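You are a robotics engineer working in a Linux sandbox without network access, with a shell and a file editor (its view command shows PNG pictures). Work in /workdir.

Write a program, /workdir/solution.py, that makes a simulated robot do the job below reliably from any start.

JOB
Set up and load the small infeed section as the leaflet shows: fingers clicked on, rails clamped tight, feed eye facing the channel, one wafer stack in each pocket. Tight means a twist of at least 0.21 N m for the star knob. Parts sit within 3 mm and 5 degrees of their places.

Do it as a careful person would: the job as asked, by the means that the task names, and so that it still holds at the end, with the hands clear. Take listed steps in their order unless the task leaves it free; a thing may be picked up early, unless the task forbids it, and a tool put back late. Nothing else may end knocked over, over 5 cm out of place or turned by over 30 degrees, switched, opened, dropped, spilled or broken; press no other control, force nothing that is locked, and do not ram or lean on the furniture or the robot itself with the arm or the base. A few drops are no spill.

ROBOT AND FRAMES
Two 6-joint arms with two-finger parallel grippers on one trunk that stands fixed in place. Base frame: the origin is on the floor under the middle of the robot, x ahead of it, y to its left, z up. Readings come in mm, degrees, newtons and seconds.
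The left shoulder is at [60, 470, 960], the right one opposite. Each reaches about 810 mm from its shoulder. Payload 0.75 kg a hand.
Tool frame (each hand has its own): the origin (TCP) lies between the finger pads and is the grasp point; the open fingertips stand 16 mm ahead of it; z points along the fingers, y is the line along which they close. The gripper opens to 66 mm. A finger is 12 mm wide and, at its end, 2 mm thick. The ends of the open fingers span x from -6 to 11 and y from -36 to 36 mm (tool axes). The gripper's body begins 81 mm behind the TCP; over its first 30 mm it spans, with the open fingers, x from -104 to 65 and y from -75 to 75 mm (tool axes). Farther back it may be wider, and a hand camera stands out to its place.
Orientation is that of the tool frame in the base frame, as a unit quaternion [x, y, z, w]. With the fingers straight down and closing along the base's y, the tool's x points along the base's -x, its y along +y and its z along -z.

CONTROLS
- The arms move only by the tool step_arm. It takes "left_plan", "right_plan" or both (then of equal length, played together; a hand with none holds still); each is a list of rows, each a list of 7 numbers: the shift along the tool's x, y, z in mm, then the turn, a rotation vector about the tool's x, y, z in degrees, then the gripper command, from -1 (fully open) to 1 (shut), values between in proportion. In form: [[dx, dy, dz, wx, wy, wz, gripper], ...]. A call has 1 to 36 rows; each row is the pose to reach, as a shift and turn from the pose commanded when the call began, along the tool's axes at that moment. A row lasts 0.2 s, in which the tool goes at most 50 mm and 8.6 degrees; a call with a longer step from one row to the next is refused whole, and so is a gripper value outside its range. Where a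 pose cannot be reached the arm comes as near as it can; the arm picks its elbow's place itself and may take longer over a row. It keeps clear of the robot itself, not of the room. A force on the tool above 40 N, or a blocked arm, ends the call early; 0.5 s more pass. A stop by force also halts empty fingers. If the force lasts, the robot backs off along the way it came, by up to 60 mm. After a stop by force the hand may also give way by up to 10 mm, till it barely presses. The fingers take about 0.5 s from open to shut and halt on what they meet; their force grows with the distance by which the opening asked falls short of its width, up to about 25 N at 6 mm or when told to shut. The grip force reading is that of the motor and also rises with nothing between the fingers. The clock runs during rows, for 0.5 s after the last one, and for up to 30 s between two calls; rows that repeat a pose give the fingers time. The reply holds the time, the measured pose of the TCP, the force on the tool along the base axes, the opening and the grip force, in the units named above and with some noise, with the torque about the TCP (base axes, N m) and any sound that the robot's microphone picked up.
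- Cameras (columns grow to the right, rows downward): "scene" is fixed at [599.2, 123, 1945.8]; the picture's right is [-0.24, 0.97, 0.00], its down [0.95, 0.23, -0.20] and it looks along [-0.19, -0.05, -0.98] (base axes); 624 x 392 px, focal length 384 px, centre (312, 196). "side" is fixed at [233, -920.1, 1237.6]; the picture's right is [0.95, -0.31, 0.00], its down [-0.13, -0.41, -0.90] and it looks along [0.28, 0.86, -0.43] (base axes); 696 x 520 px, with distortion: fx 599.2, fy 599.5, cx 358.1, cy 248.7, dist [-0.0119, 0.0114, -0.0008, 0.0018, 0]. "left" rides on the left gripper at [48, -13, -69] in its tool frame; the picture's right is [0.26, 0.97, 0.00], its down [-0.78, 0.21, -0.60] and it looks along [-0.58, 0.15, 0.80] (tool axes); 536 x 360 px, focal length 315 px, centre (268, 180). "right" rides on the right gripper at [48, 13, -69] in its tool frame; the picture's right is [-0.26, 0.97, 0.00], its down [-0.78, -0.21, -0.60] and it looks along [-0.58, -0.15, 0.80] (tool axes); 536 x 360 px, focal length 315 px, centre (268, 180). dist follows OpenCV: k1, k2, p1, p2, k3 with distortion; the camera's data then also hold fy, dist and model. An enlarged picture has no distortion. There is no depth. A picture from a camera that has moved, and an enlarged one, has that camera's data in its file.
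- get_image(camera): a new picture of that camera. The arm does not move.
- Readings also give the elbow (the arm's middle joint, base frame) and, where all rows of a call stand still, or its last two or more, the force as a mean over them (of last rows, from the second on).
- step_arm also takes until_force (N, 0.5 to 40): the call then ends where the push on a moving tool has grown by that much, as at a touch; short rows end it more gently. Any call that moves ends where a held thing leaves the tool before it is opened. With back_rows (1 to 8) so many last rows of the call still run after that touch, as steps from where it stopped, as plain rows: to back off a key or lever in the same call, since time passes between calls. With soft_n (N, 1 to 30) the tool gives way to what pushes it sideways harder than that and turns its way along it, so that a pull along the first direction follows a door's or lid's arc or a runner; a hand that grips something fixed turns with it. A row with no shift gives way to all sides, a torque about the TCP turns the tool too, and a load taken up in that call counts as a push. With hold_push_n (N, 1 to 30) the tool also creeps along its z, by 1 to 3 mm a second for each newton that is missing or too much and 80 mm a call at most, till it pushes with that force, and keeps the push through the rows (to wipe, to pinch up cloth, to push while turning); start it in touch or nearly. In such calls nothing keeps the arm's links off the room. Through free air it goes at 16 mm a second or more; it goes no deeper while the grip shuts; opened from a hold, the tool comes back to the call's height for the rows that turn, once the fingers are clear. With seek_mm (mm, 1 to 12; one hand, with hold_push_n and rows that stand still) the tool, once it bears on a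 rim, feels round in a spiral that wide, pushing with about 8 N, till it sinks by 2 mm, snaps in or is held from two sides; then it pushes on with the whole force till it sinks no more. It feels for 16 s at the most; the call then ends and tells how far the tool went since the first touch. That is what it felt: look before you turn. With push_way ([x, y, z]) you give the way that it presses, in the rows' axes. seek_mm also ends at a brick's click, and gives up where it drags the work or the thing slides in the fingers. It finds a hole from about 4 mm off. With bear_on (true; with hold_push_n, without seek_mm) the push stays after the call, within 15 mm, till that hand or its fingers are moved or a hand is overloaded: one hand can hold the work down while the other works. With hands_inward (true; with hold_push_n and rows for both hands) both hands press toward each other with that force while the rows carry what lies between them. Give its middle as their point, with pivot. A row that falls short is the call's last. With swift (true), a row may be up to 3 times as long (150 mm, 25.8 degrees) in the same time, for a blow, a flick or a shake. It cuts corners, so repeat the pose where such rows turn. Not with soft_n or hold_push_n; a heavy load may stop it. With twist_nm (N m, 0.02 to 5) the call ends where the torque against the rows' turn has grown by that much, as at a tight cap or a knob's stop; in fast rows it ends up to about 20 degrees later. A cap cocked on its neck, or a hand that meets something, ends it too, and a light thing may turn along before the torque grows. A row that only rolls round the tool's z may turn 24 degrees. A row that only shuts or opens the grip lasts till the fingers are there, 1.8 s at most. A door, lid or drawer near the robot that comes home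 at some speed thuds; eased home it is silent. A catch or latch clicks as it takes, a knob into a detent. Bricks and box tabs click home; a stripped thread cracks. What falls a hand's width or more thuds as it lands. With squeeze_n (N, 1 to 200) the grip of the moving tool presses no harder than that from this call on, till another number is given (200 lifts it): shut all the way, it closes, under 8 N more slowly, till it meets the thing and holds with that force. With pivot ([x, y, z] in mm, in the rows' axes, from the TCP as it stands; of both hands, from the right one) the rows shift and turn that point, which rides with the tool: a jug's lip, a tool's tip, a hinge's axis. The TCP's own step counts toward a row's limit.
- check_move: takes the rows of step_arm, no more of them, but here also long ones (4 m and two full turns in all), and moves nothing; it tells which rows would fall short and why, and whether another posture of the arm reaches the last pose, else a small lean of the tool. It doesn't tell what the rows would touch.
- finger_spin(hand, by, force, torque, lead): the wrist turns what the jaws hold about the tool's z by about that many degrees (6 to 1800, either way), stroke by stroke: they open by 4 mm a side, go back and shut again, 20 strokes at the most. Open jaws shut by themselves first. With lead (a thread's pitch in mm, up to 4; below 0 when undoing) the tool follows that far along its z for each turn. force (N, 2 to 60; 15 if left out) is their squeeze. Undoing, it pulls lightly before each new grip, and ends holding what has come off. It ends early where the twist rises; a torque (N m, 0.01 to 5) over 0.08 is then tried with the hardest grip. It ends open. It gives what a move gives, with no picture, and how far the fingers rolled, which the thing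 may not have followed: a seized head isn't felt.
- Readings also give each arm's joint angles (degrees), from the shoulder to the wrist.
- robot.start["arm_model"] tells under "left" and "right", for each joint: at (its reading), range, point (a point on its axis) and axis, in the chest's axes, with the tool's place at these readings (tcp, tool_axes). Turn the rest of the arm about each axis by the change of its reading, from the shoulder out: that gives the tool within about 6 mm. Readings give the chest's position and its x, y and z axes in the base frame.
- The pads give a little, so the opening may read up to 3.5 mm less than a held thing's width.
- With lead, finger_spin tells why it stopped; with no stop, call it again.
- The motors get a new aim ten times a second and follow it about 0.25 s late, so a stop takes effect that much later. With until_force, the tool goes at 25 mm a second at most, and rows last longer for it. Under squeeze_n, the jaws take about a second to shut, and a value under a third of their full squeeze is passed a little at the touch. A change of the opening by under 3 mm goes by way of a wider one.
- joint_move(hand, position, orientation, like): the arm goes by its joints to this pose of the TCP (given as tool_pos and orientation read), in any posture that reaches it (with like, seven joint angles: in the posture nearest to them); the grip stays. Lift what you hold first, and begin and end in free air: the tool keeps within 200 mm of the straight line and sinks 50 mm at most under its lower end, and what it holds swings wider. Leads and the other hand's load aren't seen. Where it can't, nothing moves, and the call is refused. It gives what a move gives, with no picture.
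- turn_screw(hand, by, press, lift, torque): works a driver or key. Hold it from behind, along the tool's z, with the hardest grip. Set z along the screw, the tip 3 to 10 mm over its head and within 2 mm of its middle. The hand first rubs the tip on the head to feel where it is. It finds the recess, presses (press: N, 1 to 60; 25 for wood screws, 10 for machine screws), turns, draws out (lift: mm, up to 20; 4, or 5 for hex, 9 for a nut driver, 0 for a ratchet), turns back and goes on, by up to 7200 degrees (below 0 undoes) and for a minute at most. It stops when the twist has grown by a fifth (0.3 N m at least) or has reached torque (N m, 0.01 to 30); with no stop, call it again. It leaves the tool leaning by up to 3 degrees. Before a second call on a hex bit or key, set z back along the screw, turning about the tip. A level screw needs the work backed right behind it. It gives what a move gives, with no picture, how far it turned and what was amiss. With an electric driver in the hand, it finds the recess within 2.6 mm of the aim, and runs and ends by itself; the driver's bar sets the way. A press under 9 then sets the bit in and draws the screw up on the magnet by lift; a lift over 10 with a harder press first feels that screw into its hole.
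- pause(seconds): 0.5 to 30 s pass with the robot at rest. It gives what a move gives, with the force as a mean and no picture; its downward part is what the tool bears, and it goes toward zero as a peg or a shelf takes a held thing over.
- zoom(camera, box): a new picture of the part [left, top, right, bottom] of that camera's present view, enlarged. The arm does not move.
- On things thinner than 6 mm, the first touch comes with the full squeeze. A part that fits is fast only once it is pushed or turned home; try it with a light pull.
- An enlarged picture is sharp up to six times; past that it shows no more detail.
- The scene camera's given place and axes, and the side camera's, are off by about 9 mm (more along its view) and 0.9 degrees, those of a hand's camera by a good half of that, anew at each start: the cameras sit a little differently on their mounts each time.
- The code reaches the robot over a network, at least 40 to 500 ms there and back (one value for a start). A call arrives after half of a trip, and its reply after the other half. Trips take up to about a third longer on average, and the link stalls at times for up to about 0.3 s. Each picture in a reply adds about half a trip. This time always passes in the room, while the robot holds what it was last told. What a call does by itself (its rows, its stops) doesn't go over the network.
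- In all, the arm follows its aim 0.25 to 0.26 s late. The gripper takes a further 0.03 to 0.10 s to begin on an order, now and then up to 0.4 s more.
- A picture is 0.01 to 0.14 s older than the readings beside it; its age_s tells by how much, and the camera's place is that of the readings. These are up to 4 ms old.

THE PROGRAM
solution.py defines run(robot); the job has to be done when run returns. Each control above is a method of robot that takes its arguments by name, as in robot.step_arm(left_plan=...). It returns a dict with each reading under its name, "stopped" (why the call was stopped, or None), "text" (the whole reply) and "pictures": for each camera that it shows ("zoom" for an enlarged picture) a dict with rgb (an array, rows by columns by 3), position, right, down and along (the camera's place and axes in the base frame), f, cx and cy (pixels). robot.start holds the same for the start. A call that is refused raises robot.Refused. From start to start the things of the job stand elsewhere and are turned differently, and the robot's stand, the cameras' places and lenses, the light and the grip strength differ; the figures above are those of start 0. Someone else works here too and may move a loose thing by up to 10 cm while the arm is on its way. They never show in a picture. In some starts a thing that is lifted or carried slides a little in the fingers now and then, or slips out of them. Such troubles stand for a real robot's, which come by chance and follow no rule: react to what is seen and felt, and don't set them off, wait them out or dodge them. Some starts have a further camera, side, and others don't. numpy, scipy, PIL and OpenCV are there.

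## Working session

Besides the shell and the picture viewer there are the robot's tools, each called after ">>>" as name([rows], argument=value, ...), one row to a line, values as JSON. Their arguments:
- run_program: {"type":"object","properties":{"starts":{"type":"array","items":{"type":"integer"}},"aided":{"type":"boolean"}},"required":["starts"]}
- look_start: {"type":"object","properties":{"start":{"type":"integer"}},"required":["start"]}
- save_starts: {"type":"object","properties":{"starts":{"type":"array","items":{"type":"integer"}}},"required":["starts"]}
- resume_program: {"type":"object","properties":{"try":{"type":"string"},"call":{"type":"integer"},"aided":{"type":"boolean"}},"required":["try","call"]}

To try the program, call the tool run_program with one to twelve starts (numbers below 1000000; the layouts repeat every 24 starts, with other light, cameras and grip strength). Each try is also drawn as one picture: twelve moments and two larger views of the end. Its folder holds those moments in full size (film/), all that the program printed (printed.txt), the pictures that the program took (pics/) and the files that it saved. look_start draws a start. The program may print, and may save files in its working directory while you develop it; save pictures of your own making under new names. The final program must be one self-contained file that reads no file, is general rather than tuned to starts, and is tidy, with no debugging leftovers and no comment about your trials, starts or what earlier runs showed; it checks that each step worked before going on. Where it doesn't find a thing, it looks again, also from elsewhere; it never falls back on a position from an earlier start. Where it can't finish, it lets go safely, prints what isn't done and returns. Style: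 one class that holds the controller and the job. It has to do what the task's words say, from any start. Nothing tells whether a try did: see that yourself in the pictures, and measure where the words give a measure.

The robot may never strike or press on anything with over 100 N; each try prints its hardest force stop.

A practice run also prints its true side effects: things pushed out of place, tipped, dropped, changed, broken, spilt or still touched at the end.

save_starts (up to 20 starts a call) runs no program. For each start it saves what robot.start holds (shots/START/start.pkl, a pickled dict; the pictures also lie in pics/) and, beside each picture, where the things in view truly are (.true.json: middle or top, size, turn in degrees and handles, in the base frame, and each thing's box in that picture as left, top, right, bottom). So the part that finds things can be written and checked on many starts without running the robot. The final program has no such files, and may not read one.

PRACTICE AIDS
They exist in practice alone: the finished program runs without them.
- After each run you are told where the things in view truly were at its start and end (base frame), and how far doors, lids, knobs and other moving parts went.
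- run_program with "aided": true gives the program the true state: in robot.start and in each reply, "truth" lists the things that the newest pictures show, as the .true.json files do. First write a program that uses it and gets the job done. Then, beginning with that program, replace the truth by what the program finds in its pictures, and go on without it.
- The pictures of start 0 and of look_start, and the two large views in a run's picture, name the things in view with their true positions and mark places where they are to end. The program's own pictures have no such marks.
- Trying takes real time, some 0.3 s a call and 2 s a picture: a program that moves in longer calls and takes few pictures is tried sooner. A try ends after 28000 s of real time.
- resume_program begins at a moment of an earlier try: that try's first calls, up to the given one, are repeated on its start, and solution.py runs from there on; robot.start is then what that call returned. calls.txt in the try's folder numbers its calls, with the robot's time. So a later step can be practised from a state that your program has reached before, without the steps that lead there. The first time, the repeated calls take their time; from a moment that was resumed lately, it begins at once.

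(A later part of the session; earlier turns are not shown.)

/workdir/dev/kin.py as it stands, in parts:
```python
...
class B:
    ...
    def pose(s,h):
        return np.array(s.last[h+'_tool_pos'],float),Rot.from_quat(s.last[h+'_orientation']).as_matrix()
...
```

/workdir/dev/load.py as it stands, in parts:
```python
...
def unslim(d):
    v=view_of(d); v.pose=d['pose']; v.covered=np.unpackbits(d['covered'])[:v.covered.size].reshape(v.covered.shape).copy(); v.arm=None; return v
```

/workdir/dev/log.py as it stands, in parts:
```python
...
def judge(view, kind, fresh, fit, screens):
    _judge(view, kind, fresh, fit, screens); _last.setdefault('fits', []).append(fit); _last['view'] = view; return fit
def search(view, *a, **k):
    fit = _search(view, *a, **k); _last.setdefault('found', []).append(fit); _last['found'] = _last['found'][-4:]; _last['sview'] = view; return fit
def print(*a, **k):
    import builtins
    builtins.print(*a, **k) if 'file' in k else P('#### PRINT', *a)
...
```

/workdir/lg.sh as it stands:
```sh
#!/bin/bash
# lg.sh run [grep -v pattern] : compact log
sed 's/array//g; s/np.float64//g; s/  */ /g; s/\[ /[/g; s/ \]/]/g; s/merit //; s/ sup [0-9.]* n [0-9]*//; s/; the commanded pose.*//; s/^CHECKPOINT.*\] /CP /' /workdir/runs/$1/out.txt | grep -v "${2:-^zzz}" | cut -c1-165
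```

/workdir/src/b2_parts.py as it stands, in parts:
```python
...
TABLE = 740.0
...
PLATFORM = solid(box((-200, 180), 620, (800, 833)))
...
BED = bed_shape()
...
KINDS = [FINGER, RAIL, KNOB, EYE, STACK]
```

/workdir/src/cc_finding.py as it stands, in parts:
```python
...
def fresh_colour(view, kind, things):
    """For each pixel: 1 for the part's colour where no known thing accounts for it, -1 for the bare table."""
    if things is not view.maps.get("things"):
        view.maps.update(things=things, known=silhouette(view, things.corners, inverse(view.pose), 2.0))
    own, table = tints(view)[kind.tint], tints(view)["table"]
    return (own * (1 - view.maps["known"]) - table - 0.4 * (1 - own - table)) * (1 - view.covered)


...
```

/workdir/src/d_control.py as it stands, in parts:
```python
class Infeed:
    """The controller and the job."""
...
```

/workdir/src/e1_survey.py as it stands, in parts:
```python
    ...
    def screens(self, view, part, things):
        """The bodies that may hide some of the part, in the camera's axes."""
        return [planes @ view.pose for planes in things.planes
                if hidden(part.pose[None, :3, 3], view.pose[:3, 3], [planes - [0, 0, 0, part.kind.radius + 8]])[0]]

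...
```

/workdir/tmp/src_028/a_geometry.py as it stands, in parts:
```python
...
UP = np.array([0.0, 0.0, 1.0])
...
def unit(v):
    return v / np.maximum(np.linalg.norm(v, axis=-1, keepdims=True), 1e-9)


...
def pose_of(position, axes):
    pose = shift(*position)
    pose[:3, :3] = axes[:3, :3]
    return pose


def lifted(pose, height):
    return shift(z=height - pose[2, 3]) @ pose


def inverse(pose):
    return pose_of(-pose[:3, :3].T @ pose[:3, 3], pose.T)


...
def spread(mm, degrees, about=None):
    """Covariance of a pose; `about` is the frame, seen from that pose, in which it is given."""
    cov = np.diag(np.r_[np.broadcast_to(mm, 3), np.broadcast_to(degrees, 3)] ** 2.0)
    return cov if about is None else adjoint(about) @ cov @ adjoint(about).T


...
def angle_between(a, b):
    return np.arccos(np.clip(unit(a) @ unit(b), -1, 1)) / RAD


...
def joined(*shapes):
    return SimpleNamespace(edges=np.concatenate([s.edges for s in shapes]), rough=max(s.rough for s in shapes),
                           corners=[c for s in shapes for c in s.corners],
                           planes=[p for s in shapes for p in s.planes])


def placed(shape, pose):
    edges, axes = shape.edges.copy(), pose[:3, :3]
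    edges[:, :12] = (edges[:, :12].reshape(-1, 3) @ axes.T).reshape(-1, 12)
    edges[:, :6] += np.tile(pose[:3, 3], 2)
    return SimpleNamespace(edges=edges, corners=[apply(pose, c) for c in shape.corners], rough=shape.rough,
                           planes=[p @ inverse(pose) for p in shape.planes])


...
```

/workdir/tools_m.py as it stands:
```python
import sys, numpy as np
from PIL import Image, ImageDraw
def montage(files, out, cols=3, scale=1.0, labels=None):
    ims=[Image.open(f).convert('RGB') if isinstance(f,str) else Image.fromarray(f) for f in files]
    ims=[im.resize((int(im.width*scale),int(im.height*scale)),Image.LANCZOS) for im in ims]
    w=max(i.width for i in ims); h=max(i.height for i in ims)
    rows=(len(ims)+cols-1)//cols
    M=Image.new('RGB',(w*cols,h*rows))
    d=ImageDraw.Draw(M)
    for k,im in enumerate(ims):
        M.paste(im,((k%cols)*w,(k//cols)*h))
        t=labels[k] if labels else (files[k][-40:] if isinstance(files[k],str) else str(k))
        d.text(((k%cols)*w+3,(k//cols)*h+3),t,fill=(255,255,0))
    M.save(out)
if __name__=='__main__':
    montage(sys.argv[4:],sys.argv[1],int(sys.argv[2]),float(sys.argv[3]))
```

```bash
cd /workdir && ./lg.sh 030_start0 | tail -70
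```

```text
 take [444 1024] [(32.5, 24.8, ([-1.7, -1. , -0.7, 0.4, 0. , -0.1]))]
 held v024 32.5 0.87 [0.7 -0.4 -2.3 -0.1 -0.8 0.5] 0.89 [0.9 -0.3 -2.8 -0.5 -1.2 0.3] 
 bed v025 False 0.69 29 local [-0.03 0.06 0.1] learnt [0. 0. 0.]
#### PRINT Trying again: the right hand's grip has to be planned anew
CP 447 1030.7
 rub 0.7 (([2.2, 0.6, 2.9]), -0.2) -> (([2.2, 1. , 3.]), -0.7)
 rub 1.6 (([2.2, 1. , 3.]), -0.7) -> (([2.1, 0.8, 3.]), -0.8)
 lower [453 1050] False (([3.9, -0.1, 12.]), -3.7) -> (([2.1, 0.8, 3.]), -0.8)
 withdraw [455 1054] [32.5] [(47.2, 47.5)]
 ROUTE [455 1054] eye [376. 84. 756.] right tilt 50 head 95 w 33.2 [2. 2. 14.] -> 0 [690. -7. 819.] tilt 64 head 35 [6.41 26.76]
 locate v026 r eye True 0.66 [378.8 87.2 756.4] yaw -120.0 tilt 0.1 moved [2.5 3.6 0.6] [4.2 -1.8 -1.35 -1.37] 
 take [463 1069] [(32.5, 24.8, ([-0.5, -1.1, -0.4, 0.2, -0.2, -0.3]))]
 held v027 32.5 0.84 [-0.3 -0.6 -3.3 -0.3 1. 0.6] 0.91 [0.2 -0.3 -4.3 -0.7 0.9 0.8] 
 bed v028 True 0.82 83 local [-1.05 -0.67 -0.01] learnt [-0.17 -0.13 -0.22]
#### PRINT Trying again: the right hand's grip has to be planned anew
CP 466 1074.8
 rub 0.7 (([0.8, 0.7, 2.9]), 0.4) -> (([2.2, 1.1, 3.6]), -1.0)
 rub 1.6 (([2.2, 1.1, 3.6]), -1.0) -> (([2.7, 1.5, 3.1]), -1.6)
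 lower [471 1095] False (([1.6, 1.6, 15.1]), -1.7) -> (([2.7, 1.5, 3.1]), -1.6)
 withdraw [473 1099] [32.5] [(47.2, 47.4)]
 locate v030 r stack True 0.74 [408.5 -344.9 763.9] yaw 92.5 tilt 2.3 moved [0.2 -0.6 0.3] TRUE d [3.5 2.1 -0.1] 1.5 t0 
 locate v031 r stack True 0.82 [482. -367.3 763.3] yaw 113.7 tilt 2.2 moved [1.7 -0.9 -0.3] TRUE d [4. 1.7 -0.7] 2.7 t0 
 locate v032 r stack True 0.91 [580.8 -312.9 764.2] yaw 137.2 tilt 1.5 moved [0.5 -0.6 0.6] TRUE d [2.8 2.1 0.2] 0.2 t0 
 locate v033 r stack True 0.93 [675.5 -370.3 764.] yaw 165.1 tilt 2.0 moved [-0.8 -0. 0.4] TRUE d [2.5 2.7 0.] -0.9 t0 
 scan v029 [479 1106] right [605. -486. 1057.] missing [0, 0, 4, 0, 2] cpu 4.3
 locate v035 r knob True 0.88 [450.7 305.7 753.1] yaw 34.3 tilt 2.9 moved [0.4 0.1 0.4] 
 scan v034 [482 1117] right [470. -177. 1065.] missing [0, 0, 3, 0, 2] cpu 1.6
 locate v037 l knob True 0.82 [480.8 362.7 753.8] yaw 48.0 tilt 1.3 moved [0.5 -0.9 1.2] 
 locate v038 l knob True 0.91 [620. 552.6 752.5] yaw 32.5 tilt 2.0 moved [-0.3 -1. -0.2] 
 scan v036 [487 1128] left [360. 507. 1056.] missing [0, 0, 1, 0, 2] cpu 2.0
 scan v039 [489 1136] left [520. 489. 1061.] missing [0, 0, 1, 0, 2] cpu 0.1
 locate v041 l knob True 0.87 [373.8 391. 753.4] yaw 35.4 tilt 0.7 moved [-0.5 -0.7 0.7] TRUE d [0.8 2. 0.4] 0.2 t0 
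 scan v040 [492 1139] left [481. 472. 1067.] missing [0, 0, 0, 0, 2] cpu 1.4
 locate v043 r stack True 0.89 [452.3 -475.5 764.4] yaw 131.6 tilt 3.0 moved [-0. 0.8 0.7] TRUE d [4.3 2.5 0.4] -1.4 t0 
 locate v044 r stack True 0.82 [777.2 -306.8 763.6] yaw 29.3 tilt 2.0 moved [-1.1 -0.5 -0.1] TRUE d [3.2 5.2 -0.4] 1.3 t0 
 scan v042 [497 1149] right [374. -380. 1061.] missing [0, 0, 0, 0, 0] cpu 1.8
 locate v045 r stack True 0.92 [409.3 -344.4 764.5] yaw 89.7 tilt 2.9 moved [0.8 0.6 0.6] TRUE d [4.3 2.6 0.5] -1.3 t0 
 locate v046 r stack True 0.89 [480.6 -366.9 764.4] yaw 110.5 tilt 1.7 moved [-1.3 0.4 1.1] TRUE d [2.6 2.1 0.4] -0.5 t0 
 locate v047 l knob True 0.99 [482. 362.3 752.5] yaw 48.0 tilt 8.3 moved [1.2 -0.5 -1.4] 
 locate v048 r stack True 0.92 [776.1 -307.4 763.7] yaw 29.5 tilt 0.4 moved [-1.1 -0.6 0.2] TRUE d [2.1 4.6 -0.3] 1.5 t0 
 ROUTE [511 1180] eye [386. 54. 756.] right tilt 50 head 95 w 33.2 [2. 2. 14.] -> 0 [690. -7. 819.] tilt 64 head 35 [6.45 26.84]
 locate v049 r eye True 0.69 [389.4 57.9 756.] yaw -120.1 tilt 0.1 moved [3.1 4.2 0.2] [5.6 -2.4 -1.35 -1.37] 
 take [521 1204] [(32.5, 24.8, ([-0.7, 0. , -0.1, -0. , -0.3, -0.2]))]
 held v050 32.5 0.83 [-0.2 -0.5 -3.5 -0.2 1.2 0.6] 0.89 [0.7 -0.3 -4.2 -0.2 -1.5 0.1] 
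 bed v051 True 0.78 65 local [-0.11 0.01 0.33] learnt [0.02 0.01 0.12]
#### PRINT Trying again: the right hand's grip has to be planned anew
CP 524 1210.7
 rub 0.7 (([2.4, 1. , 3.1]), -2.3) -> (([1.9, 0.4, 3.2]), -1.0)
 rub 1.6 (([1.9, 0.4, 3.2]), -1.0) -> (([1.8, 0.1, 3.2]), 1.3)
 lower [530 1231] False (([0.9, 1.3, 11.8]), -4.6) -> (([1.8, 0.1, 3.2]), 1.3)
 withdraw [532 1234] [32.5] [(47.2, 47.4)]
 ROUTE [532 1234] eye [386. 53. 756.] right tilt 50 head 95 w 33.2 [2. 2. 14.] -> 0 [690. -7. 819.] tilt 64 head 35 [6.45 26.84]
 locate v052 r eye True 0.66 [388.5 56.5 756.2] yaw -120.1 tilt 0.1 moved [2.4 3.1 0.5] [7. -3. -1.35 -1.37] 
 take [539 1248] [(32.5, 24.7, ([-0.9, -0.6, 0.1, -0.3, -0.1, 0.1]))]
 held v053 32.5 0.78 [0.4 -0.6 -3. -0. 1.2 0.1] 0.90 [0.8 -0. -3.9 1.5 1.3 1.6] 
 bed v054 False 0.00 0 local [-0. -0. -0.] learnt [0. 0. 0.]
#### PRINT Trying again: the right hand's grip has to be planned anew
Traceback (most recent call last):
 File "solution.py", line 2076, in run
 try: s.work()
 ~~~~~~^^
 File "solution.py", line 1931, in work
 self.advance()
 ~~~~~~~~~~~~^^
 File "solution.py", line 2072, in advance
 if s.count > 8: raise Exception('enough')
 ^^^^^^^^^^^^^^^^^^^^^^^^^
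Exception: enough

({'step_arm': (159, 321), 'zoom': (39, 27), 'get_image': (20, 18), 'joint_move': (6, 6)}, 427, 54) [542 1254]
```

```bash
cd /workdir && cat show.sh && ./show.sh runs/030_start0 'v026,v027,v049,v050' 2 1.4
```

```text
#!/bin/bash
# show.sh rundir-or-'' pattern cols scale
cd /workdir; d=${1:-$(ls -d runs/* | tail -1)}
python -c "
import glob,os
from tools_m import montage
fs=sorted(f for p in '$2'.split(',') for f in glob.glob('$d/'+p)); print(len(fs))
montage(fs,'tmp/m1.png',${3:-4},${4:-0.7},[os.path.basename(f) for f in fs])"
0
Traceback (most recent call last):
  File "<string>", line 5, in <module>
    montage(fs,'tmp/m1.png',2,1.4,[os.path.basename(f) for f in fs])
    ~~~~~~~^^^^^^^^^^^^^^^^^^^^^^^^^^^^^^^^^^^^^^^^^^^^^^^^^^^^^^^^^
  File "/workdir/tools_m.py", line 6, in montage
    w=max(i.width for i in ims); h=max(i.height for i in ims)
ValueError: max() iterable argument is empty
```

View /workdir/tmp/m1.png

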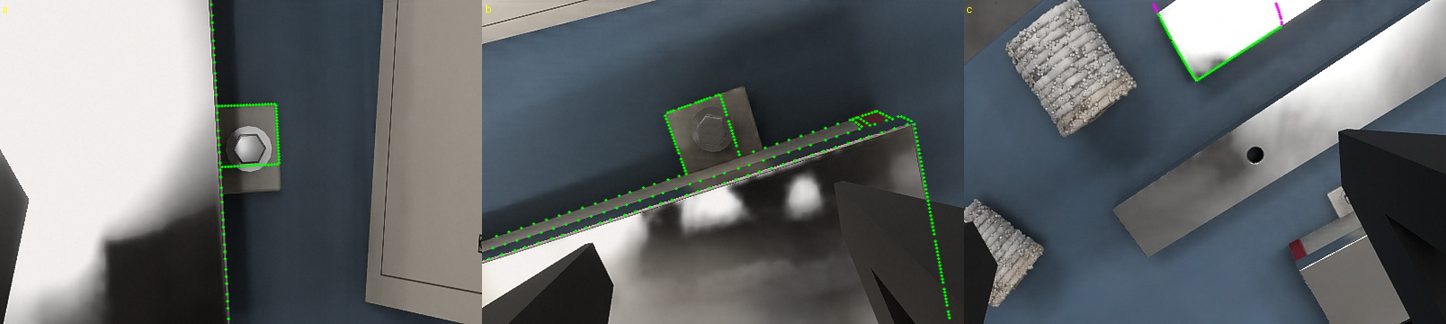

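```bash
cd /workdir && ./show.sh runs/030_start0 'v026*,v027*,v049*,v050*' 2 1.3
```

```text
4
```

View /workdir/tmp/m1.png

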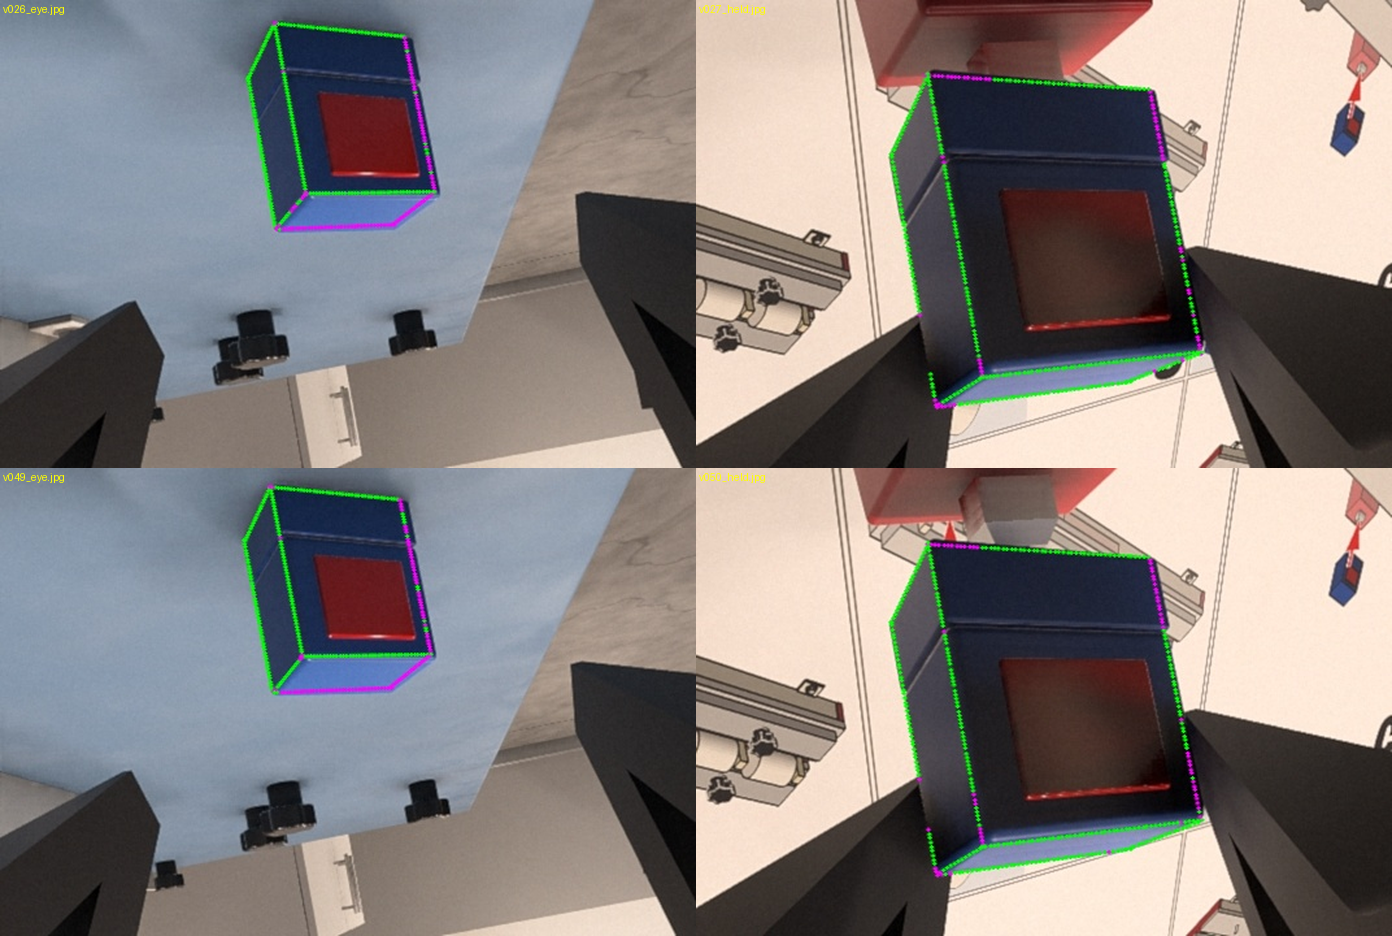

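```bash
cd /workdir && cat dev/load.py; grep -l "data.pkl" dev/*.py | tail -5; cat dev/t33.py 2>/dev/null | head -40
```

```text
import pickle,time,sys,glob,os
for f in sorted(glob.glob('/workdir/src/a*.py'))+['/workdir/src/b_arm.py','/workdir/src/b2_parts.py']+sorted(glob.glob('/workdir/src/c*.py')): exec(compile(open(f).read(),f,'exec'))
exec(compile(''.join(open(f).read() for f in sorted(glob.glob('/workdir/src/[de]*.py'))),'cls','exec'))
sys.path[:0]=['/workdir','/workdir/dev']
from tools_m import montage
exec(open('/workdir/dev/debug.py').read().replace("open('out.txt', 'w')","sys.stdout"))
def unslim(d):
    v=view_of(d); v.pose=d['pose']; v.covered=np.unpackbits(d['covered'])[:v.covered.size].reshape(v.covered.shape).copy(); v.arm=None; return v
dev/t22.py
dev/t33.py
dev/t6.py
dev/t8.py
dev/t9.py
exec(open('/workdir/dev/t32.py').read().split("\nif __name__")[0])
cps=sorted(glob.glob('runs/028_start10/cp_*.pkl'),key=lambda f:int(f.split('_')[-1][:-4]))
for f in cps:
    s=from_cp(f)
    if not s.open_places(FINGER): break
part=min(s.loose(RAIL),key=lambda r:sum(c for c,_ in s.rail_grips(r,0)))
for arm,(c,g) in zip(s.arms,s.rail_grips(part,0)): print(gname(g),c,'askew',np.arcsin(g.pose[2,1])/RAD,s.joints_at(arm,s.bed@RAIL.places[0]@g.pose).round())
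D=pickle.load(open('runs/028_start3/data.pkl','rb'))['data']
for n in (36,78):
    d=[d for d in D if d['n']==n and d['what']=='zoom'][0]; v=unslim(d); v.covered[:]=0
    pose=inverse(v.pose)@d['bed']; pts=edge_points(v,BED,pose)[0]
    cv2.imwrite(f'tmp/o{n}.png',draw(v,[SimpleNamespace(count=1,pose=pose,points=pts,met=np.ones(len(pts),bool))])[...,::-1])
montage(['tmp/o36.png','tmp/o78.png',glob.glob('runs/028_start9/v004*')[0]],'tmp/m1.png',3,0.9,['a','b','c'])
```

```bash
cd /workdir && cat > dev/t36.py <<'EOF'
exec(open('/workdir/dev/load.py').read())
K={k.name:k for k in KINDS}
rows=[]
for run in sys.argv[1:]:
    D=pickle.load(open(f'runs/{run}/data.pkl','rb'))
    for d in D['data']:
        if d['what']!='zoom' or not d['ok'] or d['place'] is not None or not d['seen'] or d['kind']=='rail': continue
        kind=K[d['kind']]; v=unslim(d); v.hue=d['hue']
        ray=d['guess'][:3,3]-v.pose[:3,3]
        if np.linalg.norm(ray)>190: continue
        things=joined(PLATFORM,placed(BED,d['bed']),D['leaflet'],*(placed(K[n].shape,p) for n,p in d['parts']))
        fresh=fresh_colour(v,kind,things); part=SimpleNamespace(kind=kind,pose=d['guess']); screens=Infeed.screens(None,v,part,things)
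        g=lifted(d['guess'],TABLE+kind.rests[0][2,3]) if d['guess'][2,3]<785 else d['guess']
        out=[]
        for sz in (0.6,1.5,3):
            fit=judge(v,kind,fresh,search(v,kind.shape,inverse(v.pose)@g,spread((3,3,sz),(0.3,0.3,8),pose_of([0,0,0],inverse(g))),screens),screens)
            out.append((fit.merit,(v.pose@fit.pose-g)[:3,3]))
        print(run[4:],d['n'],d['hand'][0],d['kind'],'elev %.0f dist %.0f'%(90-angle_between(-ray,UP),np.linalg.norm(ray)),d['joints'].round(),*['| %.2f z %.1f al %.1f'%(m,o[2],o[:2]@unit(ray[:2])) for m,o in out])
EOF
python dev/t36.py 030_start0 028_start2 028_start6 028_start12 028_start17 2>&1 | sed 's/  */ /g' | cut -c1-170
```

```text
start0 19 l eye elev 64 dist 134 [ 10. 16. 120. -1. 38. 24.] | 0.98 z 0.1 al -0.1 | 0.97 z 0.1 al -0.1 | 0.97 z 0.2 al -0.1
start0 20 r eye elev 25 dist 141 [ 35. 52. 71. 56. 71. -114.] | 0.55 z 0.2 al 0.9 | 0.78 z 2.1 al -2.0 | 0.76 z 2.2 al -2.1
start0 23 r eye elev 26 dist 142 [ 38. 46. 83. 72. 44. -106.] | 0.81 z 0.8 al 1.2 | 0.83 z 1.7 al -0.2 | 0.85 z 1.7 al -0.3
start0 26 r eye elev 25 dist 141 [ 46. 46. 83. 75. 38. -104.] | 0.66 z 0.5 al 3.2 | 0.84 z 2.4 al -0.0 | 0.83 z 2.4 al -0.1
start0 49 r eye elev 25 dist 142 [ 43. 44. 88. 77. 39. -108.] | 0.67 z 0.4 al 3.2 | 0.84 z 1.9 al 0.6 | 0.84 z 2.0 al 0.5
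start0 52 r eye elev 25 dist 142 [ 43. 44. 88. 77. 39. -109.] | 0.65 z 0.4 al 2.6 | 0.81 z 2.0 al -0.2 | 0.80 z 2.1 al -0.4
start2 29 l finger elev 59 dist 144 [-31. 41. 97. 70. 63. 50.] | 0.85 z -0.3 al -1.2 | 0.86 z -0.7 al -1.0 | 0.86 z -0.8 al -0.9
start2 35 l finger elev 71 dist 141 [ 14. 14. 119. 2. 47. 9.] | 0.90 z 0.1 al -0.1 | 0.90 z 0.2 al -0.1 | 0.90 z 0.3 al -0.2
start2 36 r finger elev 53 dist 139 [ 54. 40. 77. 10. 44. -24.] | 0.82 z 0.3 al -0.0 | 0.81 z 1.0 al -0.7 | 0.81 z 1.4 al -1.1
start2 40 l finger elev 43 dist 137 [ 3. 30. 101. 36. 28. -56.] | 0.87 z -0.4 al -1.7 | 0.88 z -0.7 al -1.4 | 0.88 z -0.7 al -1.4
start2 44 l finger elev 67 dist 140 [17. 45. 65. -0. 66. 29.] | 0.92 z -0.1 al -0.7 | 0.91 z -0.4 al -0.6 | 0.92 z -0.6 al -0.5
start2 45 r finger elev 62 dist 140 [58. 47. 61. -3. 61. 17.] | 0.87 z 0.2 al -0.2 | 0.87 z 0.9 al -0.5 | 0.87 z 1.2 al -0.7
start2 49 l finger elev 58 dist 140 [ 4. 18. 114. 11. 34. -24.] | 0.92 z -0.2 al -1.4 | 0.92 z -0.3 al -1.3 | 0.92 z -0.4 al -1.3
start2 53 l finger elev 71 dist 140 [ 27. 6. 132. 2. 43. -52.] | 0.88 z 0.1 al 0.8 | 0.88 z 0.4 al 0.7 | 0.88 z 0.4 al 0.7
start2 54 r finger elev 62 dist 140 [ 56. 47. 61. 4. 62. -18.] | 0.82 z 0.4 al -0.5 | 0.84 z 1.2 al -1.1 | 0.83 z 1.6 al -1.3
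start2 58 l finger elev 71 dist 141 [ -4. 24. 102. 2. 55. 31.] | 0.90 z 0.0 al -0.9 | 0.90 z 0.0 al -0.9 | 0.90 z 0.0 al -0.9
start2 80 l knob elev 71 dist 138 [20. 39. 93. -2. 89. -3.] | 0.87 z 0.4 al -2.5 | 0.87 z 0.7 al -2.7 | 0.86 z 0.7 al -2.7
start2 89 l knob elev 71 dist 136 [ -7. 5. 138. 2. 38. 1.] | 0.93 z -0.1 al -0.8 | 0.94 z -0.2 al -0.8 | 0.94 z -0.2 al -0.8
start2 90 r knob elev 51 dist 133 [58. 33. 95. 4. 32. -5.] | 0.80 z 0.0 al 1.0 | 0.80 z 0.0 al 1.0 | 0.80 z 0.0 al 1.0
start2 105 l knob elev 70 dist 136 [ 27. 13. 125. 2. 43. -6.] | 0.90 z 0.2 al -0.7 | 0.89 z 0.3 al -0.7 | 0.89 z 0.3 al -0.8
start2 114 l knob elev 37 dist 133 [ 16. 51. 66. -13. 31. 26.] | 0.87 z -0.6 al -1.4 | 0.85 z -1.1 al -0.8 | 0.85 z -1.2 al -0.6
start2 115 r knob elev 74 dist 136 [52. 48. 62. -1. 74. -3.] | 0.93 z 0.1 al -2.4 | 0.94 z 0.1 al -2.4 | 0.94 z 0.2 al -2.4
start2 125 l eye elev 52 dist 135 [ -5. 50. 60. 17. 55. -42.] | 0.82 z -0.8 al -0.9 | 0.84 z -1.1 al -0.6 | 0.85 z -1.2 al -0.6
start2 126 r eye elev 18 dist 130 [ 38. 52. 76. 58. 74. -123.] | 0.76 z 0.6 al -5.1 | 0.76 z 0.6 al -5.2 | 0.75 z 0.6 al -5.2
start2 130 r stack elev 77 dist 149 [12. 30. 90. -1. 65. -7.] | 0.91 z 0.1 al 0.3 | 0.92 z 0.5 al 0.3 | 0.93 z 0.9 al 0.4
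start2 133 r stack elev 77 dist 151 [10. 45. 63. 1. 77. 14.] | 0.93 z 0.1 al -1.3 | 0.94 z 0.4 al -1.3 | 0.92 z 0.5 al -1.3
start2 137 r stack elev 77 dist 149 [ -5. 22. 104. -2. 59. -12.] | 0.94 z 0.3 al -1.1 | 0.92 z 1.1 al -1.1 | 0.94 z 1.7 al -1.2
start2 141 r stack elev 84 dist 137 [ 4. 49. 60. -19. 73. -76.] | 0.94 z 0.3 al -0.4 | 0.95 z 1.2 al -0.3 | 0.95 z 1.5 al -0.3
start2 142 l stack elev 78 dist 151 [ 62. 49. 56. -1. 81. -25.] | 0.86 z 0.3 al -0.2 | 0.89 z 1.4 al -0.6 | 0.91 z 2.2 al -0.9
start2 143 r stack elev 84 dist 137 [ 29. 10. 131. -18. 51. -35.] | 0.88 z 0.2 al -0.5 | 0.87 z 0.9 al -0.7 | 0.86 z 1.1 al -0.8
start2 144 l stack elev 84 dist 150 [ 57. 39. 76. -7. 75. -42.] | 0.88 z 0.3 al -1.4 | 0.91 z 1.3 al -1.2 | 0.90 z 1.9 al -1.1
start2 148 r stack elev 78 dist 150 [11. 32. 88. -2. 67. -7.] | 0.92 z 0.1 al -0.7 | 0.93 z 0.6 al -0.6 | 0.93 z 0.9 al -0.7
start2 152 r stack elev 41 dist 136 [ 14. 46. 71. -14. 34. 28.] | 0.89 z -0.0 al -1.5 | 0.87 z -0.2 al -1.2 | 0.81 z -1.5 al -1.6
start2 153 l stack elev 84 dist 151 [ 57. 36. 80. -7. 73. -41.] | 0.96 z 0.3 al 0.2 | 0.94 z 1.6 al -0.2 | 0.95 z 2.3 al -0.3
start2 157 r stack elev 72 dist 150 [ 62. 46. 61. 0. 72. -24.] | 0.87 z 0.3 al -0.2 | 0.92 z 2.1 al -0.3 | 0.97 z 3.1 al -0.5
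start6 35 l finger elev 64 dist 153 [-25. 33. 111. 63. 57. 42.] | 0.86 z 0.3 al -0.1 | 0.82 z 1.2 al -0.5 | 0.81 z 1.6 al -0.7
start6 39 l finger elev 61 dist 154 [ 27. 26. 100. -2. 44. -5.] | 0.90 z 0.3 al 0.9 | 0.91 z 0.8 al 0.7 | 0.90 z 1.0 al 0.6
start6 40 r finger elev 49 dist 146 [52. 43. 64. -2. 48. 10.] | 0.84 z 0.2 al 0.4 | 0.84 z 0.3 al 0.3 | 0.84 z 0.4 al 0.2
start6 46 l finger elev 77 dist 155 [20. 38. 88. 19. 83. 28.] | 0.91 z 0.2 al -0.8 | 0.90 z 0.8 al -1.0 | 0.89 z 1.2 al -1.0
start6 50 l finger elev 70 dist 154 [ 19. 9. 128. -2. 43. 32.] | 0.90 z 0.2 al 2.9 | 0.88 z 0.7 al 2.7 | 0.89 z 1.1 al 2.6
start6 51 r finger elev 72 dist 149 [60. 42. 69. 2. 68. 16.] | 0.87 z -0.3 al 0.6 | 0.86 z -0.8 al 0.8 | 0.87 z -1.1 al 0.9
start6 61 l finger elev 61 dist 152 [ 4. 31. 92. 1. 47. -20.] | 0.88 z 0.3 al 0.1 | 0.89 z 0.9 al -0.1 | 0.89 z 1.1 al -0.3
start6 65 l finger elev 82 dist 155 [ -0. 17. 126. 8. 67. 10.] | 0.76 z 0.2 al -0.7 | 0.77 z 0.7 al -0.7 | 0.77 z 0.9 al -0.8
start6 66 r finger elev 72 dist 149 [ 54. 30. 92. 2. 57. -20.] | 0.89 z -0.0 al -0.5 | 0.90 z -0.0 al -0.5 | 0.90 z -0.0 al -0.5
start6 70 l finger elev 69 dist 154 [ 19. 18. 113. -2. 49. -14.] | 0.91 z 0.3 al 0.3 | 0.90 z 0.9 al 0.1 | 0.89 z 1.2 al 0.0
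start6 97 l knob elev 47 dist 149 [ 27. 31. 99. -11. 25. 13.] | 0.86 z 0.3 al 1.5 | 0.87 z 0.4 al 1.4 | 0.87 z 0.5 al 1.4
start6 106 l knob elev 35 dist 146 [14. 50. 67. -2. 28. -3.] | 0.84 z 0.3 al 2.1 | 0.86 z 0.4 al 1.9 | 0.85 z 0.5 al 1.9
start6 107 r knob elev 72 dist 145 [51. 40. 76. 2. 63. 39.] | 0.91 z -0.3 al 1.0 | 0.91 z -0.5 al 1.1 | 0.89 z -0.6 al 1.1
start6 116 l knob elev 69 dist 149 [16. 30. 96. -2. 54. 14.] | 0.91 z 0.3 al 2.2 | 0.92 z 0.5 al 2.1 | 0.92 z 0.6 al 2.0
start6 125 l knob elev 45 dist 148 [ 27. 55. 54. 7. 48. -22.] | 0.84 z 0.1 al 0.8 | 0.85 z 0.2 al 0.8 | 0.85 z 0.2 al 0.8
start6 126 r knob elev 72 dist 146 [57. 32. 91. 2. 56. -1.] | 0.88 z -0.2 al -1.5 | 0.87 z -0.4 al -1.5 | 0.88 z -0.4 al -1.5
start6 135 l eye elev 69 dist 149 [ 31. 3. 141. -2. 36. 57.] | 0.98 z 0.5 al 3.9 | 0.97 z 1.0 al 3.7 | 0.98 z 1.3 al 3.6
start6 136 r eye elev 44 dist 141 [ 54. 37. 90. 25. 26. -39.] | 0.98 z -0.2 al -2.3 | 0.98 z -0.3 al -2.2 | 0.98 z -0.3 al -2.2
start6 140 r stack elev 73 dist 156 [-10. 25. 100. 2. 55. 5.] | 0.94 z 0.4 al -0.9 | 0.95 z 1.2 al -1.0 | 0.95 z 1.8 al -1.2
start6 144 r stack elev 85 dist 157 [-10. 18. 112. -2. 60. -16.] | 0.94 z 0.3 al -0.2 | 0.95 z 1.3 al 0.0 | 0.95 z 1.3 al 0.8
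start6 148 r stack elev 86 dist 144 [ 16. 28. 101. -19. 57. -65.] | 0.92 z 0.4 al 0.6 | 0.91 z 1.7 al 0.6 | 0.93 z 1.9 al 0.9
start6 149 l stack elev 77 dist 165 [ 65. 48. 58. -5. 80. -28.] | 0.88 z 0.2 al -3.5 | 0.90 z 1.7 al -2.9 | 0.91 z 2.6 al -3.2
start6 153 r stack elev 71 dist 141 [ 10. 3. 138. 2. 38. 33.] | 0.89 z 0.2 al 0.2 | 0.87 z 0.9 al 0.0 | 0.92 z 1.4 al -0.2
start6 157 r stack elev 47 dist 141 [ 1. 49. 64. 3. 39. 25.] | 0.89 z 0.4 al 3.4 | 0.90 z 0.9 al 3.0 | 0.91 z 2.0 al 1.0
start6 158 l stack elev 59 dist 162 [56. 34. 84. -5. 50. 9.] | 0.88 z 0.2 al -2.8 | 0.93 z 1.5 al -3.0 | 0.96 z 2.4 al -3.3
start6 162 r stack elev 71 dist 141 [-21. 1. 142. 2. 37. 37.] | 0.89 z 0.2 al -0.4 | 0.91 z 0.9 al -0.7 | 0.91 z 1.2 al -0.9
start12 30 l finger elev 40 dist 131 [ 39. 19. 124. -64. 27. 106.] | 0.81 z -0.1 al 0.0 | 0.81 z -0.1 al 0.1 | 0.82 z -0.1 al 0.1
start12 31 r finger elev 58 dist 138 [43. 47. 52. 2. 63. 0.] | 0.82 z 0.1 al -0.2 | 0.88 z 1.3 al -0.7 | 0.86 z 2.0 al -1.1
start12 35 l finger elev 36 dist 131 [ 11. 38. 90. 53. 56. -113.] | 0.76 z -0.5 al 0.2 | 0.78 z -0.7 al 0.5 | 0.78 z -0.8 al 0.6
start12 36 r finger elev 58 dist 139 [42. 44. 59. 2. 60. -1.] | 0.82 z 0.1 al -0.7 | 0.87 z 1.4 al -1.0 | 0.88 z 2.2 al -1.6
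start12 40 l finger elev 78 dist 136 [ 53. 36. 88. -2. 84. -11.] | 0.75 z -0.0 al -2.1 | 0.75 z -0.0 al -2.1 | 0.75 z -0.0 al -2.1
start12 41 r finger elev 39 dist 134 [ 53. 42. 70. -30. 42. 59.] | 0.88 z 0.4 al 0.4 | 0.90 z 1.0 al -0.2 | 0.89 z 2.0 al -1.0
start12 45 r finger elev 36 dist 132 [ 51. 49. 61. -36. 50. 74.] | 0.86 z 0.4 al -0.4 | 0.85 z 0.8 al -1.2 | 0.85 z 0.9 al -1.5
start12 51 r finger elev 56 dist 139 [ 40. 45. 60. -11. 60. 47.] | 0.71 z 0.2 al -0.3 | 0.72 z 0.5 al -0.5 | 0.72 z 0.6 al -0.6
start12 66 r finger elev 70 dist 141 [29. 47. 53. 1. 76. 32.] | 0.79 z -0.0 al -0.1 | 0.79 z -0.1 al -0.1 | 0.79 z -0.1 al -0.1
start12 71 r finger elev 39 dist 135 [ 51. 49. 60. -34. 51. 72.] | 0.90 z 0.2 al -0.5 | 0.92 z 0.6 al -1.1 | 0.90 z 0.8 al -1.4
start12 83 r finger elev 56 dist 137 [ 40. 45. 59. -11. 61. 47.] | 0.71 z 0.0 al -0.4 | 0.72 z 0.2 al -0.5 | 0.71 z 0.3 al -0.6
start12 94 r finger elev 57 dist 138 [ 39. 46. 58. -10. 63. 46.] | 0.70 z 0.1 al -0.0 | 0.70 z 0.4 al -0.3 | 0.71 z 0.9 al -0.6
start12 98 r finger elev 70 dist 140 [29. 47. 54. 1. 76. 32.] | 0.79 z -0.0 al -0.2 | 0.80 z -0.1 al -0.2 | 0.80 z -0.2 al -0.2
start12 105 r finger elev 38 dist 134 [ 51. 49. 61. -34. 50. 71.] | 0.83 z 0.2 al 0.1 | 0.85 z 0.3 al -0.2 | 0.85 z 0.4 al -0.3
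start12 113 r finger elev 70 dist 139 [29. 47. 54. 1. 76. 32.] | 0.81 z -0.0 al 0.1 | 0.80 z -0.1 al 0.1 | 0.81 z -0.2 al 0.2
start12 119 r finger elev 57 dist 138 [ 39. 46. 57. -10. 63. 45.] | 0.73 z 0.1 al -0.3 | 0.72 z 0.3 al -0.4 | 0.73 z 0.7 al -0.7
start12 127 r finger elev 70 dist 141 [29. 48. 53. 1. 77. 32.] | 0.81 z 0.0 al -0.1 | 0.81 z 0.1 al -0.1 | 0.80 z 0.2 al -0.1
start12 132 r finger elev 37 dist 133 [ 51. 49. 61. -36. 51. 73.] | 0.88 z 0.0 al -0.9 | 0.90 z 0.1 al -1.0 | 0.90 z 0.1 al -1.1
start12 144 r finger elev 70 dist 140 [29. 47. 54. 1. 76. 32.] | 0.82 z -0.1 al -0.4 | 0.81 z -0.3 al -0.3 | 0.80 z -0.4 al -0.3
start12 149 r finger elev 57 dist 137 [ 39. 46. 59. -10. 62. 46.] | 0.71 z 0.1 al -0.2 | 0.72 z 0.4 al -0.5 | 0.72 z 0.7 al -0.8
start12 154 r finger elev 39 dist 135 [ 51. 48. 61. -34. 51. 71.] | 0.93 z 0.1 al -0.3 | 0.92 z 0.2 al -0.5 | 0.92 z 0.4 al -0.6
start12 162 r finger elev 70 dist 138 [29. 48. 53. 1. 77. 31.] | 0.77 z -0.1 al 0.1 | 0.77 z -0.4 al 0.2 | 0.78 z 0.1 al -0.4
start12 168 l finger elev 41 dist 132 [ 37. 32. 98. -28. 71. 135.] | 0.91 z -0.5 al -2.4 | 0.91 z -0.9 al -1.9 | 0.91 z -1.0 al -1.8
start12 169 r finger elev 80 dist 141 [ 49. 47. 61. -9. 71. -81.] | 0.78 z -0.1 al -1.5 | 0.75 z -0.7 al -1.4 | 0.77 z -1.1 al -1.3
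start12 173 l finger elev 74 dist 134 [ -8. 31. 102. 39. 66. 46.] | 0.69 z -0.2 al -1.5 | 0.89 z -2.5 al -1.1 | 0.90 z -3.7 al -0.8
start12 179 l finger elev 51 dist 133 [ 9. 39. 79. 22. 39. -41.] | 0.82 z -0.3 al -1.1 | 0.90 z -2.1 al 0.9 | 0.90 z -2.6 al 1.4
start12 180 r finger elev 63 dist 137 [49. 46. 63. -2. 59. 23.] | 0.72 z -0.0 al 0.9 | 0.72 z -0.0 al 0.9 | 0.72 z -0.0 al 0.9
start12 190 l finger elev 45 dist 136 [ 50. 35. 89. -19. 28. 38.] | 0.95 z 0.2 al 0.1 | 0.92 z 0.6 al -0.2 | 0.91 z 0.8 al -0.4
start12 210 l knob elev 34 dist 128 [ 12. 42. 87. 59. 40. -98.] | 0.75 z -0.4 al -1.2 | 0.80 z -2.1 al 2.2 | 0.79 z -2.2 al 2.4
start12 225 l knob elev 58 dist 130 [ 35. 22. 112. 5. 30. -6.] | 0.87 z -0.3 al 1.0 | 0.87 z -0.4 al 1.1 | 0.87 z -0.4 al 1.1
start12 226 r knob elev 67 dist 133 [53. 47. 65. 1. 61. 8.] | 0.89 z -0.0 al -0.6 | 0.89 z -0.1 al -0.6 | 0.88 z -0.1 al -0.6
start12 237 l knob elev 69 dist 130 [15. 39. 93. -1. 87. -7.] | 0.92 z -0.9 al -1.3 | 0.94 z -1.4 al -1.0 | 0.94 z -1.5 al -1.0
start12 247 l knob elev 33 dist 133 [ 21. 55. 60. 38. 29. -50.] | 0.69 z -0.9 al -2.0 | 0.77 z -1.9 al 0.6 | 0.79 z -2.0 al 0.7
start12 248 r knob elev 83 dist 136 [ 53. 52. 57. -5. 83. -22.] | 0.47 z 0.0 al 0.2 | 0.46 z 0.1 al 0.2 | 0.46 z 0.1 al 0.2
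start12 259 l eye elev 53 dist 132 [ 22. 34. 89. -10. 37. 34.] | 0.79 z -0.4 al -1.3 | 0.90 z -1.4 al -0.4 | 0.91 z -1.7 al -0.2
start12 260 r eye elev 78 dist 135 [47. 55. 55. 17. 93. 32.] | 0.82 z 0.3 al 4.6 | 0.88 z -2.2 al 5.8 | 0.86 z -2.6 al 6.0
start12 266 r stack elev 84 dist 146 [ 3. 8. 131. -21. 48. -51.] | 0.90 z 0.3 al 0.4 | 0.93 z 1.1 al 0.4 | 0.94 z 1.4 al 0.4
start12 269 r stack elev 84 dist 148 [ -6. 44. 68. -16. 73. -65.] | 0.93 z 0.1 al -1.1 | 0.93 z 0.1 al -1.1 | 0.92 z -0.7 al -0.9
start12 273 r stack elev 61 dist 148 [ 4. 48. 58. -4. 61. 29.] | 0.92 z -0.0 al 0.9 | 0.92 z -0.1 al 0.9 | 0.92 z -0.3 al 1.0
start12 277 r stack elev 78 dist 148 [-0. 26. 98. 3. 59. 9.] | 0.92 z 0.0 al 0.8 | 0.92 z -0.2 al 0.6 | 0.91 z 0.0 al 0.8
start12 281 r stack elev 37 dist 148 [-18. 50. 62. 38. 45. -66.] | 0.89 z -0.4 al -2.5 | 0.92 z -1.6 al -1.3 | 0.92 z -1.5 al -0.7
start12 285 r stack elev 64 dist 132 [ -9. 8. 130. -0. 33. 17.] | 0.90 z 0.1 al 0.3 | 0.91 z 0.6 al 0.7 | 0.92 z 0.7 al 0.1
start12 286 l stack elev 73 dist 146 [54. 48. 56. 4. 74. 9.] | 0.80 z 0.3 al 3.8 | 0.86 z 1.8 al 2.9 | 0.93 z 3.3 al 2.1
start12 290 r stack elev 82 dist 148 [ -8. 26. 98. -4. 64. -20.] | 0.86 z -0.1 al 12.9 | 0.85 z -0.2 al 12.9 | 0.85 z -0.3 al 12.9
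start17 28 l eye elev 35 dist 148 [ 40. 55. 57. -10. 27. 11.] | 0.89 z 0.1 al -2.6 | 0.91 z 0.2 al -2.7 | 0.92 z 0.5 al -2.7
start17 29 l eye elev 35 dist 149 [ -8. 34. 100. 28. 76. -144.] | 0.91 z 0.7 al 1.4 | 0.94 z 1.1 al 0.8 | 0.95 z 1.2 al 0.6
start17 30 l finger elev 61 dist 151 [42. 43. 89. -9. 97. -5.] | 0.88 z 0.1 al -1.4 | 0.90 z 0.4 al -1.6 | 0.90 z 0.5 al -1.6
start17 34 l finger elev 74 dist 152 [ 4. 23. 118. 10. 72. 15.] | 0.90 z 0.2 al 0.7 | 0.89 z 0.7 al 0.6 | 0.89 z 1.0 al 0.5
start17 35 r finger elev 74 dist 135 [ 53. 28. 96. -0. 56. -22.] | 0.93 z 0.4 al 1.4 | 0.94 z 0.9 al 1.2 | 0.94 z 1.1 al 1.2
start17 39 l finger elev 44 dist 149 [ 28. 34. 93. -39. 37. 73.] | 0.78 z -0.1 al 0.4 | 0.78 z -0.4 al 0.6 | 0.78 z 2.5 al -3.2
start17 43 l finger elev 39 dist 144 [ 46. 22. 119. -38. 62. 142.] | 0.91 z 0.2 al -3.1 | 0.90 z 0.3 al -3.3 | 0.91 z 0.4 al -3.4
start17 44 r finger elev 74 dist 136 [ 51. 24. 103. -0. 54. -55.] | 0.93 z 0.3 al -1.4 | 0.92 z 0.8 al -1.6 | 0.92 z 1.1 al -1.7
start17 50 l finger elev 63 dist 149 [ 22. 31. 92. 3. 48. -28.] | 0.89 z 0.2 al -0.2 | 0.89 z 0.6 al -0.4 | 0.88 z 0.8 al -0.5
start17 54 r finger elev 25 dist 129 [ 67. 55. 66. 71. 21. -85.] | 0.88 z -0.4 al 0.0 | 0.82 z -0.0 al 1.5 | 0.82 z -0.2 al -0.6
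start17 58 l finger elev 71 dist 150 [ 11. 10. 127. -3. 43. 2.] | 0.89 z 0.3 al -1.0 | 0.89 z 1.0 al -1.2 | 0.88 z 1.3 al -1.3
start17 78 l knob elev 47 dist 144 [ 23. 36. 91. 4. 28. -12.] | 0.79 z -0.1 al 0.4 | 0.79 z -0.1 al 0.5 | 0.80 z -0.2 al 0.5
start17 87 l knob elev 66 dist 146 [ 24. 22. 112. -4. 41. 9.] | 0.92 z 0.2 al -0.6 | 0.92 z 0.4 al -0.6 | 0.91 z 0.5 al -0.7
start17 88 r knob elev 74 dist 130 [56. 50. 58. -0. 72. 3.] | 0.95 z 0.4 al 0.4 | 0.95 z 0.7 al 0.3 | 0.94 z 0.7 al 0.3
start17 98 l knob elev 71 dist 146 [ 8. 30. 96. -3. 53. 3.] | 0.89 z 0.4 al -1.1 | 0.88 z 0.8 al -1.3 | 0.88 z 0.9 al -1.3
start17 107 l knob elev 43 dist 144 [15. 49. 67. 0. 34. -5.] | 0.85 z 0.3 al 0.1 | 0.86 z 0.4 al -0.1 | 0.86 z 0.4 al -0.1
start17 108 r knob elev 73 dist 130 [51. 39. 78. -1. 63. 34.] | 0.95 z 0.2 al -0.7 | 0.92 z 0.4 al -0.7 | 0.92 z 0.4 al -0.7
start17 117 l eye elev 71 dist 146 [ 13. 17. 118. -3. 44. -18.] | 0.99 z 0.8 al -0.3 | 0.97 z 1.9 al -0.7 | 0.97 z 2.1 al -0.7
start17 118 r eye elev 45 dist 127 [ 63. 37. 90. -21. 26. 34.] | 0.98 z 0.7 al 2.2 | 0.99 z 0.8 al 2.1 | 0.98 z 0.8 al 2.0
start17 122 r stack elev 74 dist 143 [ 1. 11. 123. -0. 47. -3.] | 0.95 z 0.3 al -1.0 | 0.96 z 1.1 al -1.4 | 0.95 z 1.4 al -1.5
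start17 126 r stack elev 81 dist 143 [ 6. 3. 134. 0. 49. 5.] | 0.89 z 0.1 al 1.3 | 0.90 z 0.9 al 1.0 | 0.92 z 1.2 al 0.9
start17 130 r stack elev 73 dist 130 [-22. 15. 120. -1. 46. 21.] | 0.93 z 0.1 al -1.4 | 0.94 z 0.9 al -0.6 | 0.95 z 1.3 al -0.7
start17 131 l stack elev 78 dist 160 [ 64. 48. 58. -6. 79. -25.] | 0.92 z 0.4 al -1.0 | 0.92 z 1.5 al -1.1 | 0.94 z 2.3 al -1.3
start17 135 r stack elev 81 dist 143 [ 7. 51. 52. -3. 83. -29.] | 0.96 z 0.2 al 0.1 | 0.96 z 0.6 al 0.0 | 0.96 z 0.7 al -0.0
start17 138 r stack elev 87 dist 144 [-19. 34. 84. 5. 73. 25.] | 0.97 z 0.3 al -1.7 | 0.97 z 0.9 al -1.8 | 0.97 z 1.4 al -1.9
start17 142 r stack elev 85 dist 132 [ 14. 31. 92. -12. 63. -55.] | 0.97 z 0.2 al 0.6 | 0.94 z 0.8 al 0.4 | 0.95 z 1.2 al 0.3
start17 143 l stack elev 61 dist 162 [61. 44. 66. -6. 58. 17.] | 0.92 z 0.4 al 1.5 | 0.95 z 1.4 al 0.7 | 0.95 z 1.9 al 0.4
start17 147 r stack elev 80 dist 146 [ 7. 49. 55. -4. 81. -23.] | 0.96 z 0.1 al 0.2 | 0.96 z 0.3 al 0.1 | 0.96 z 0.4 al 0.1
```

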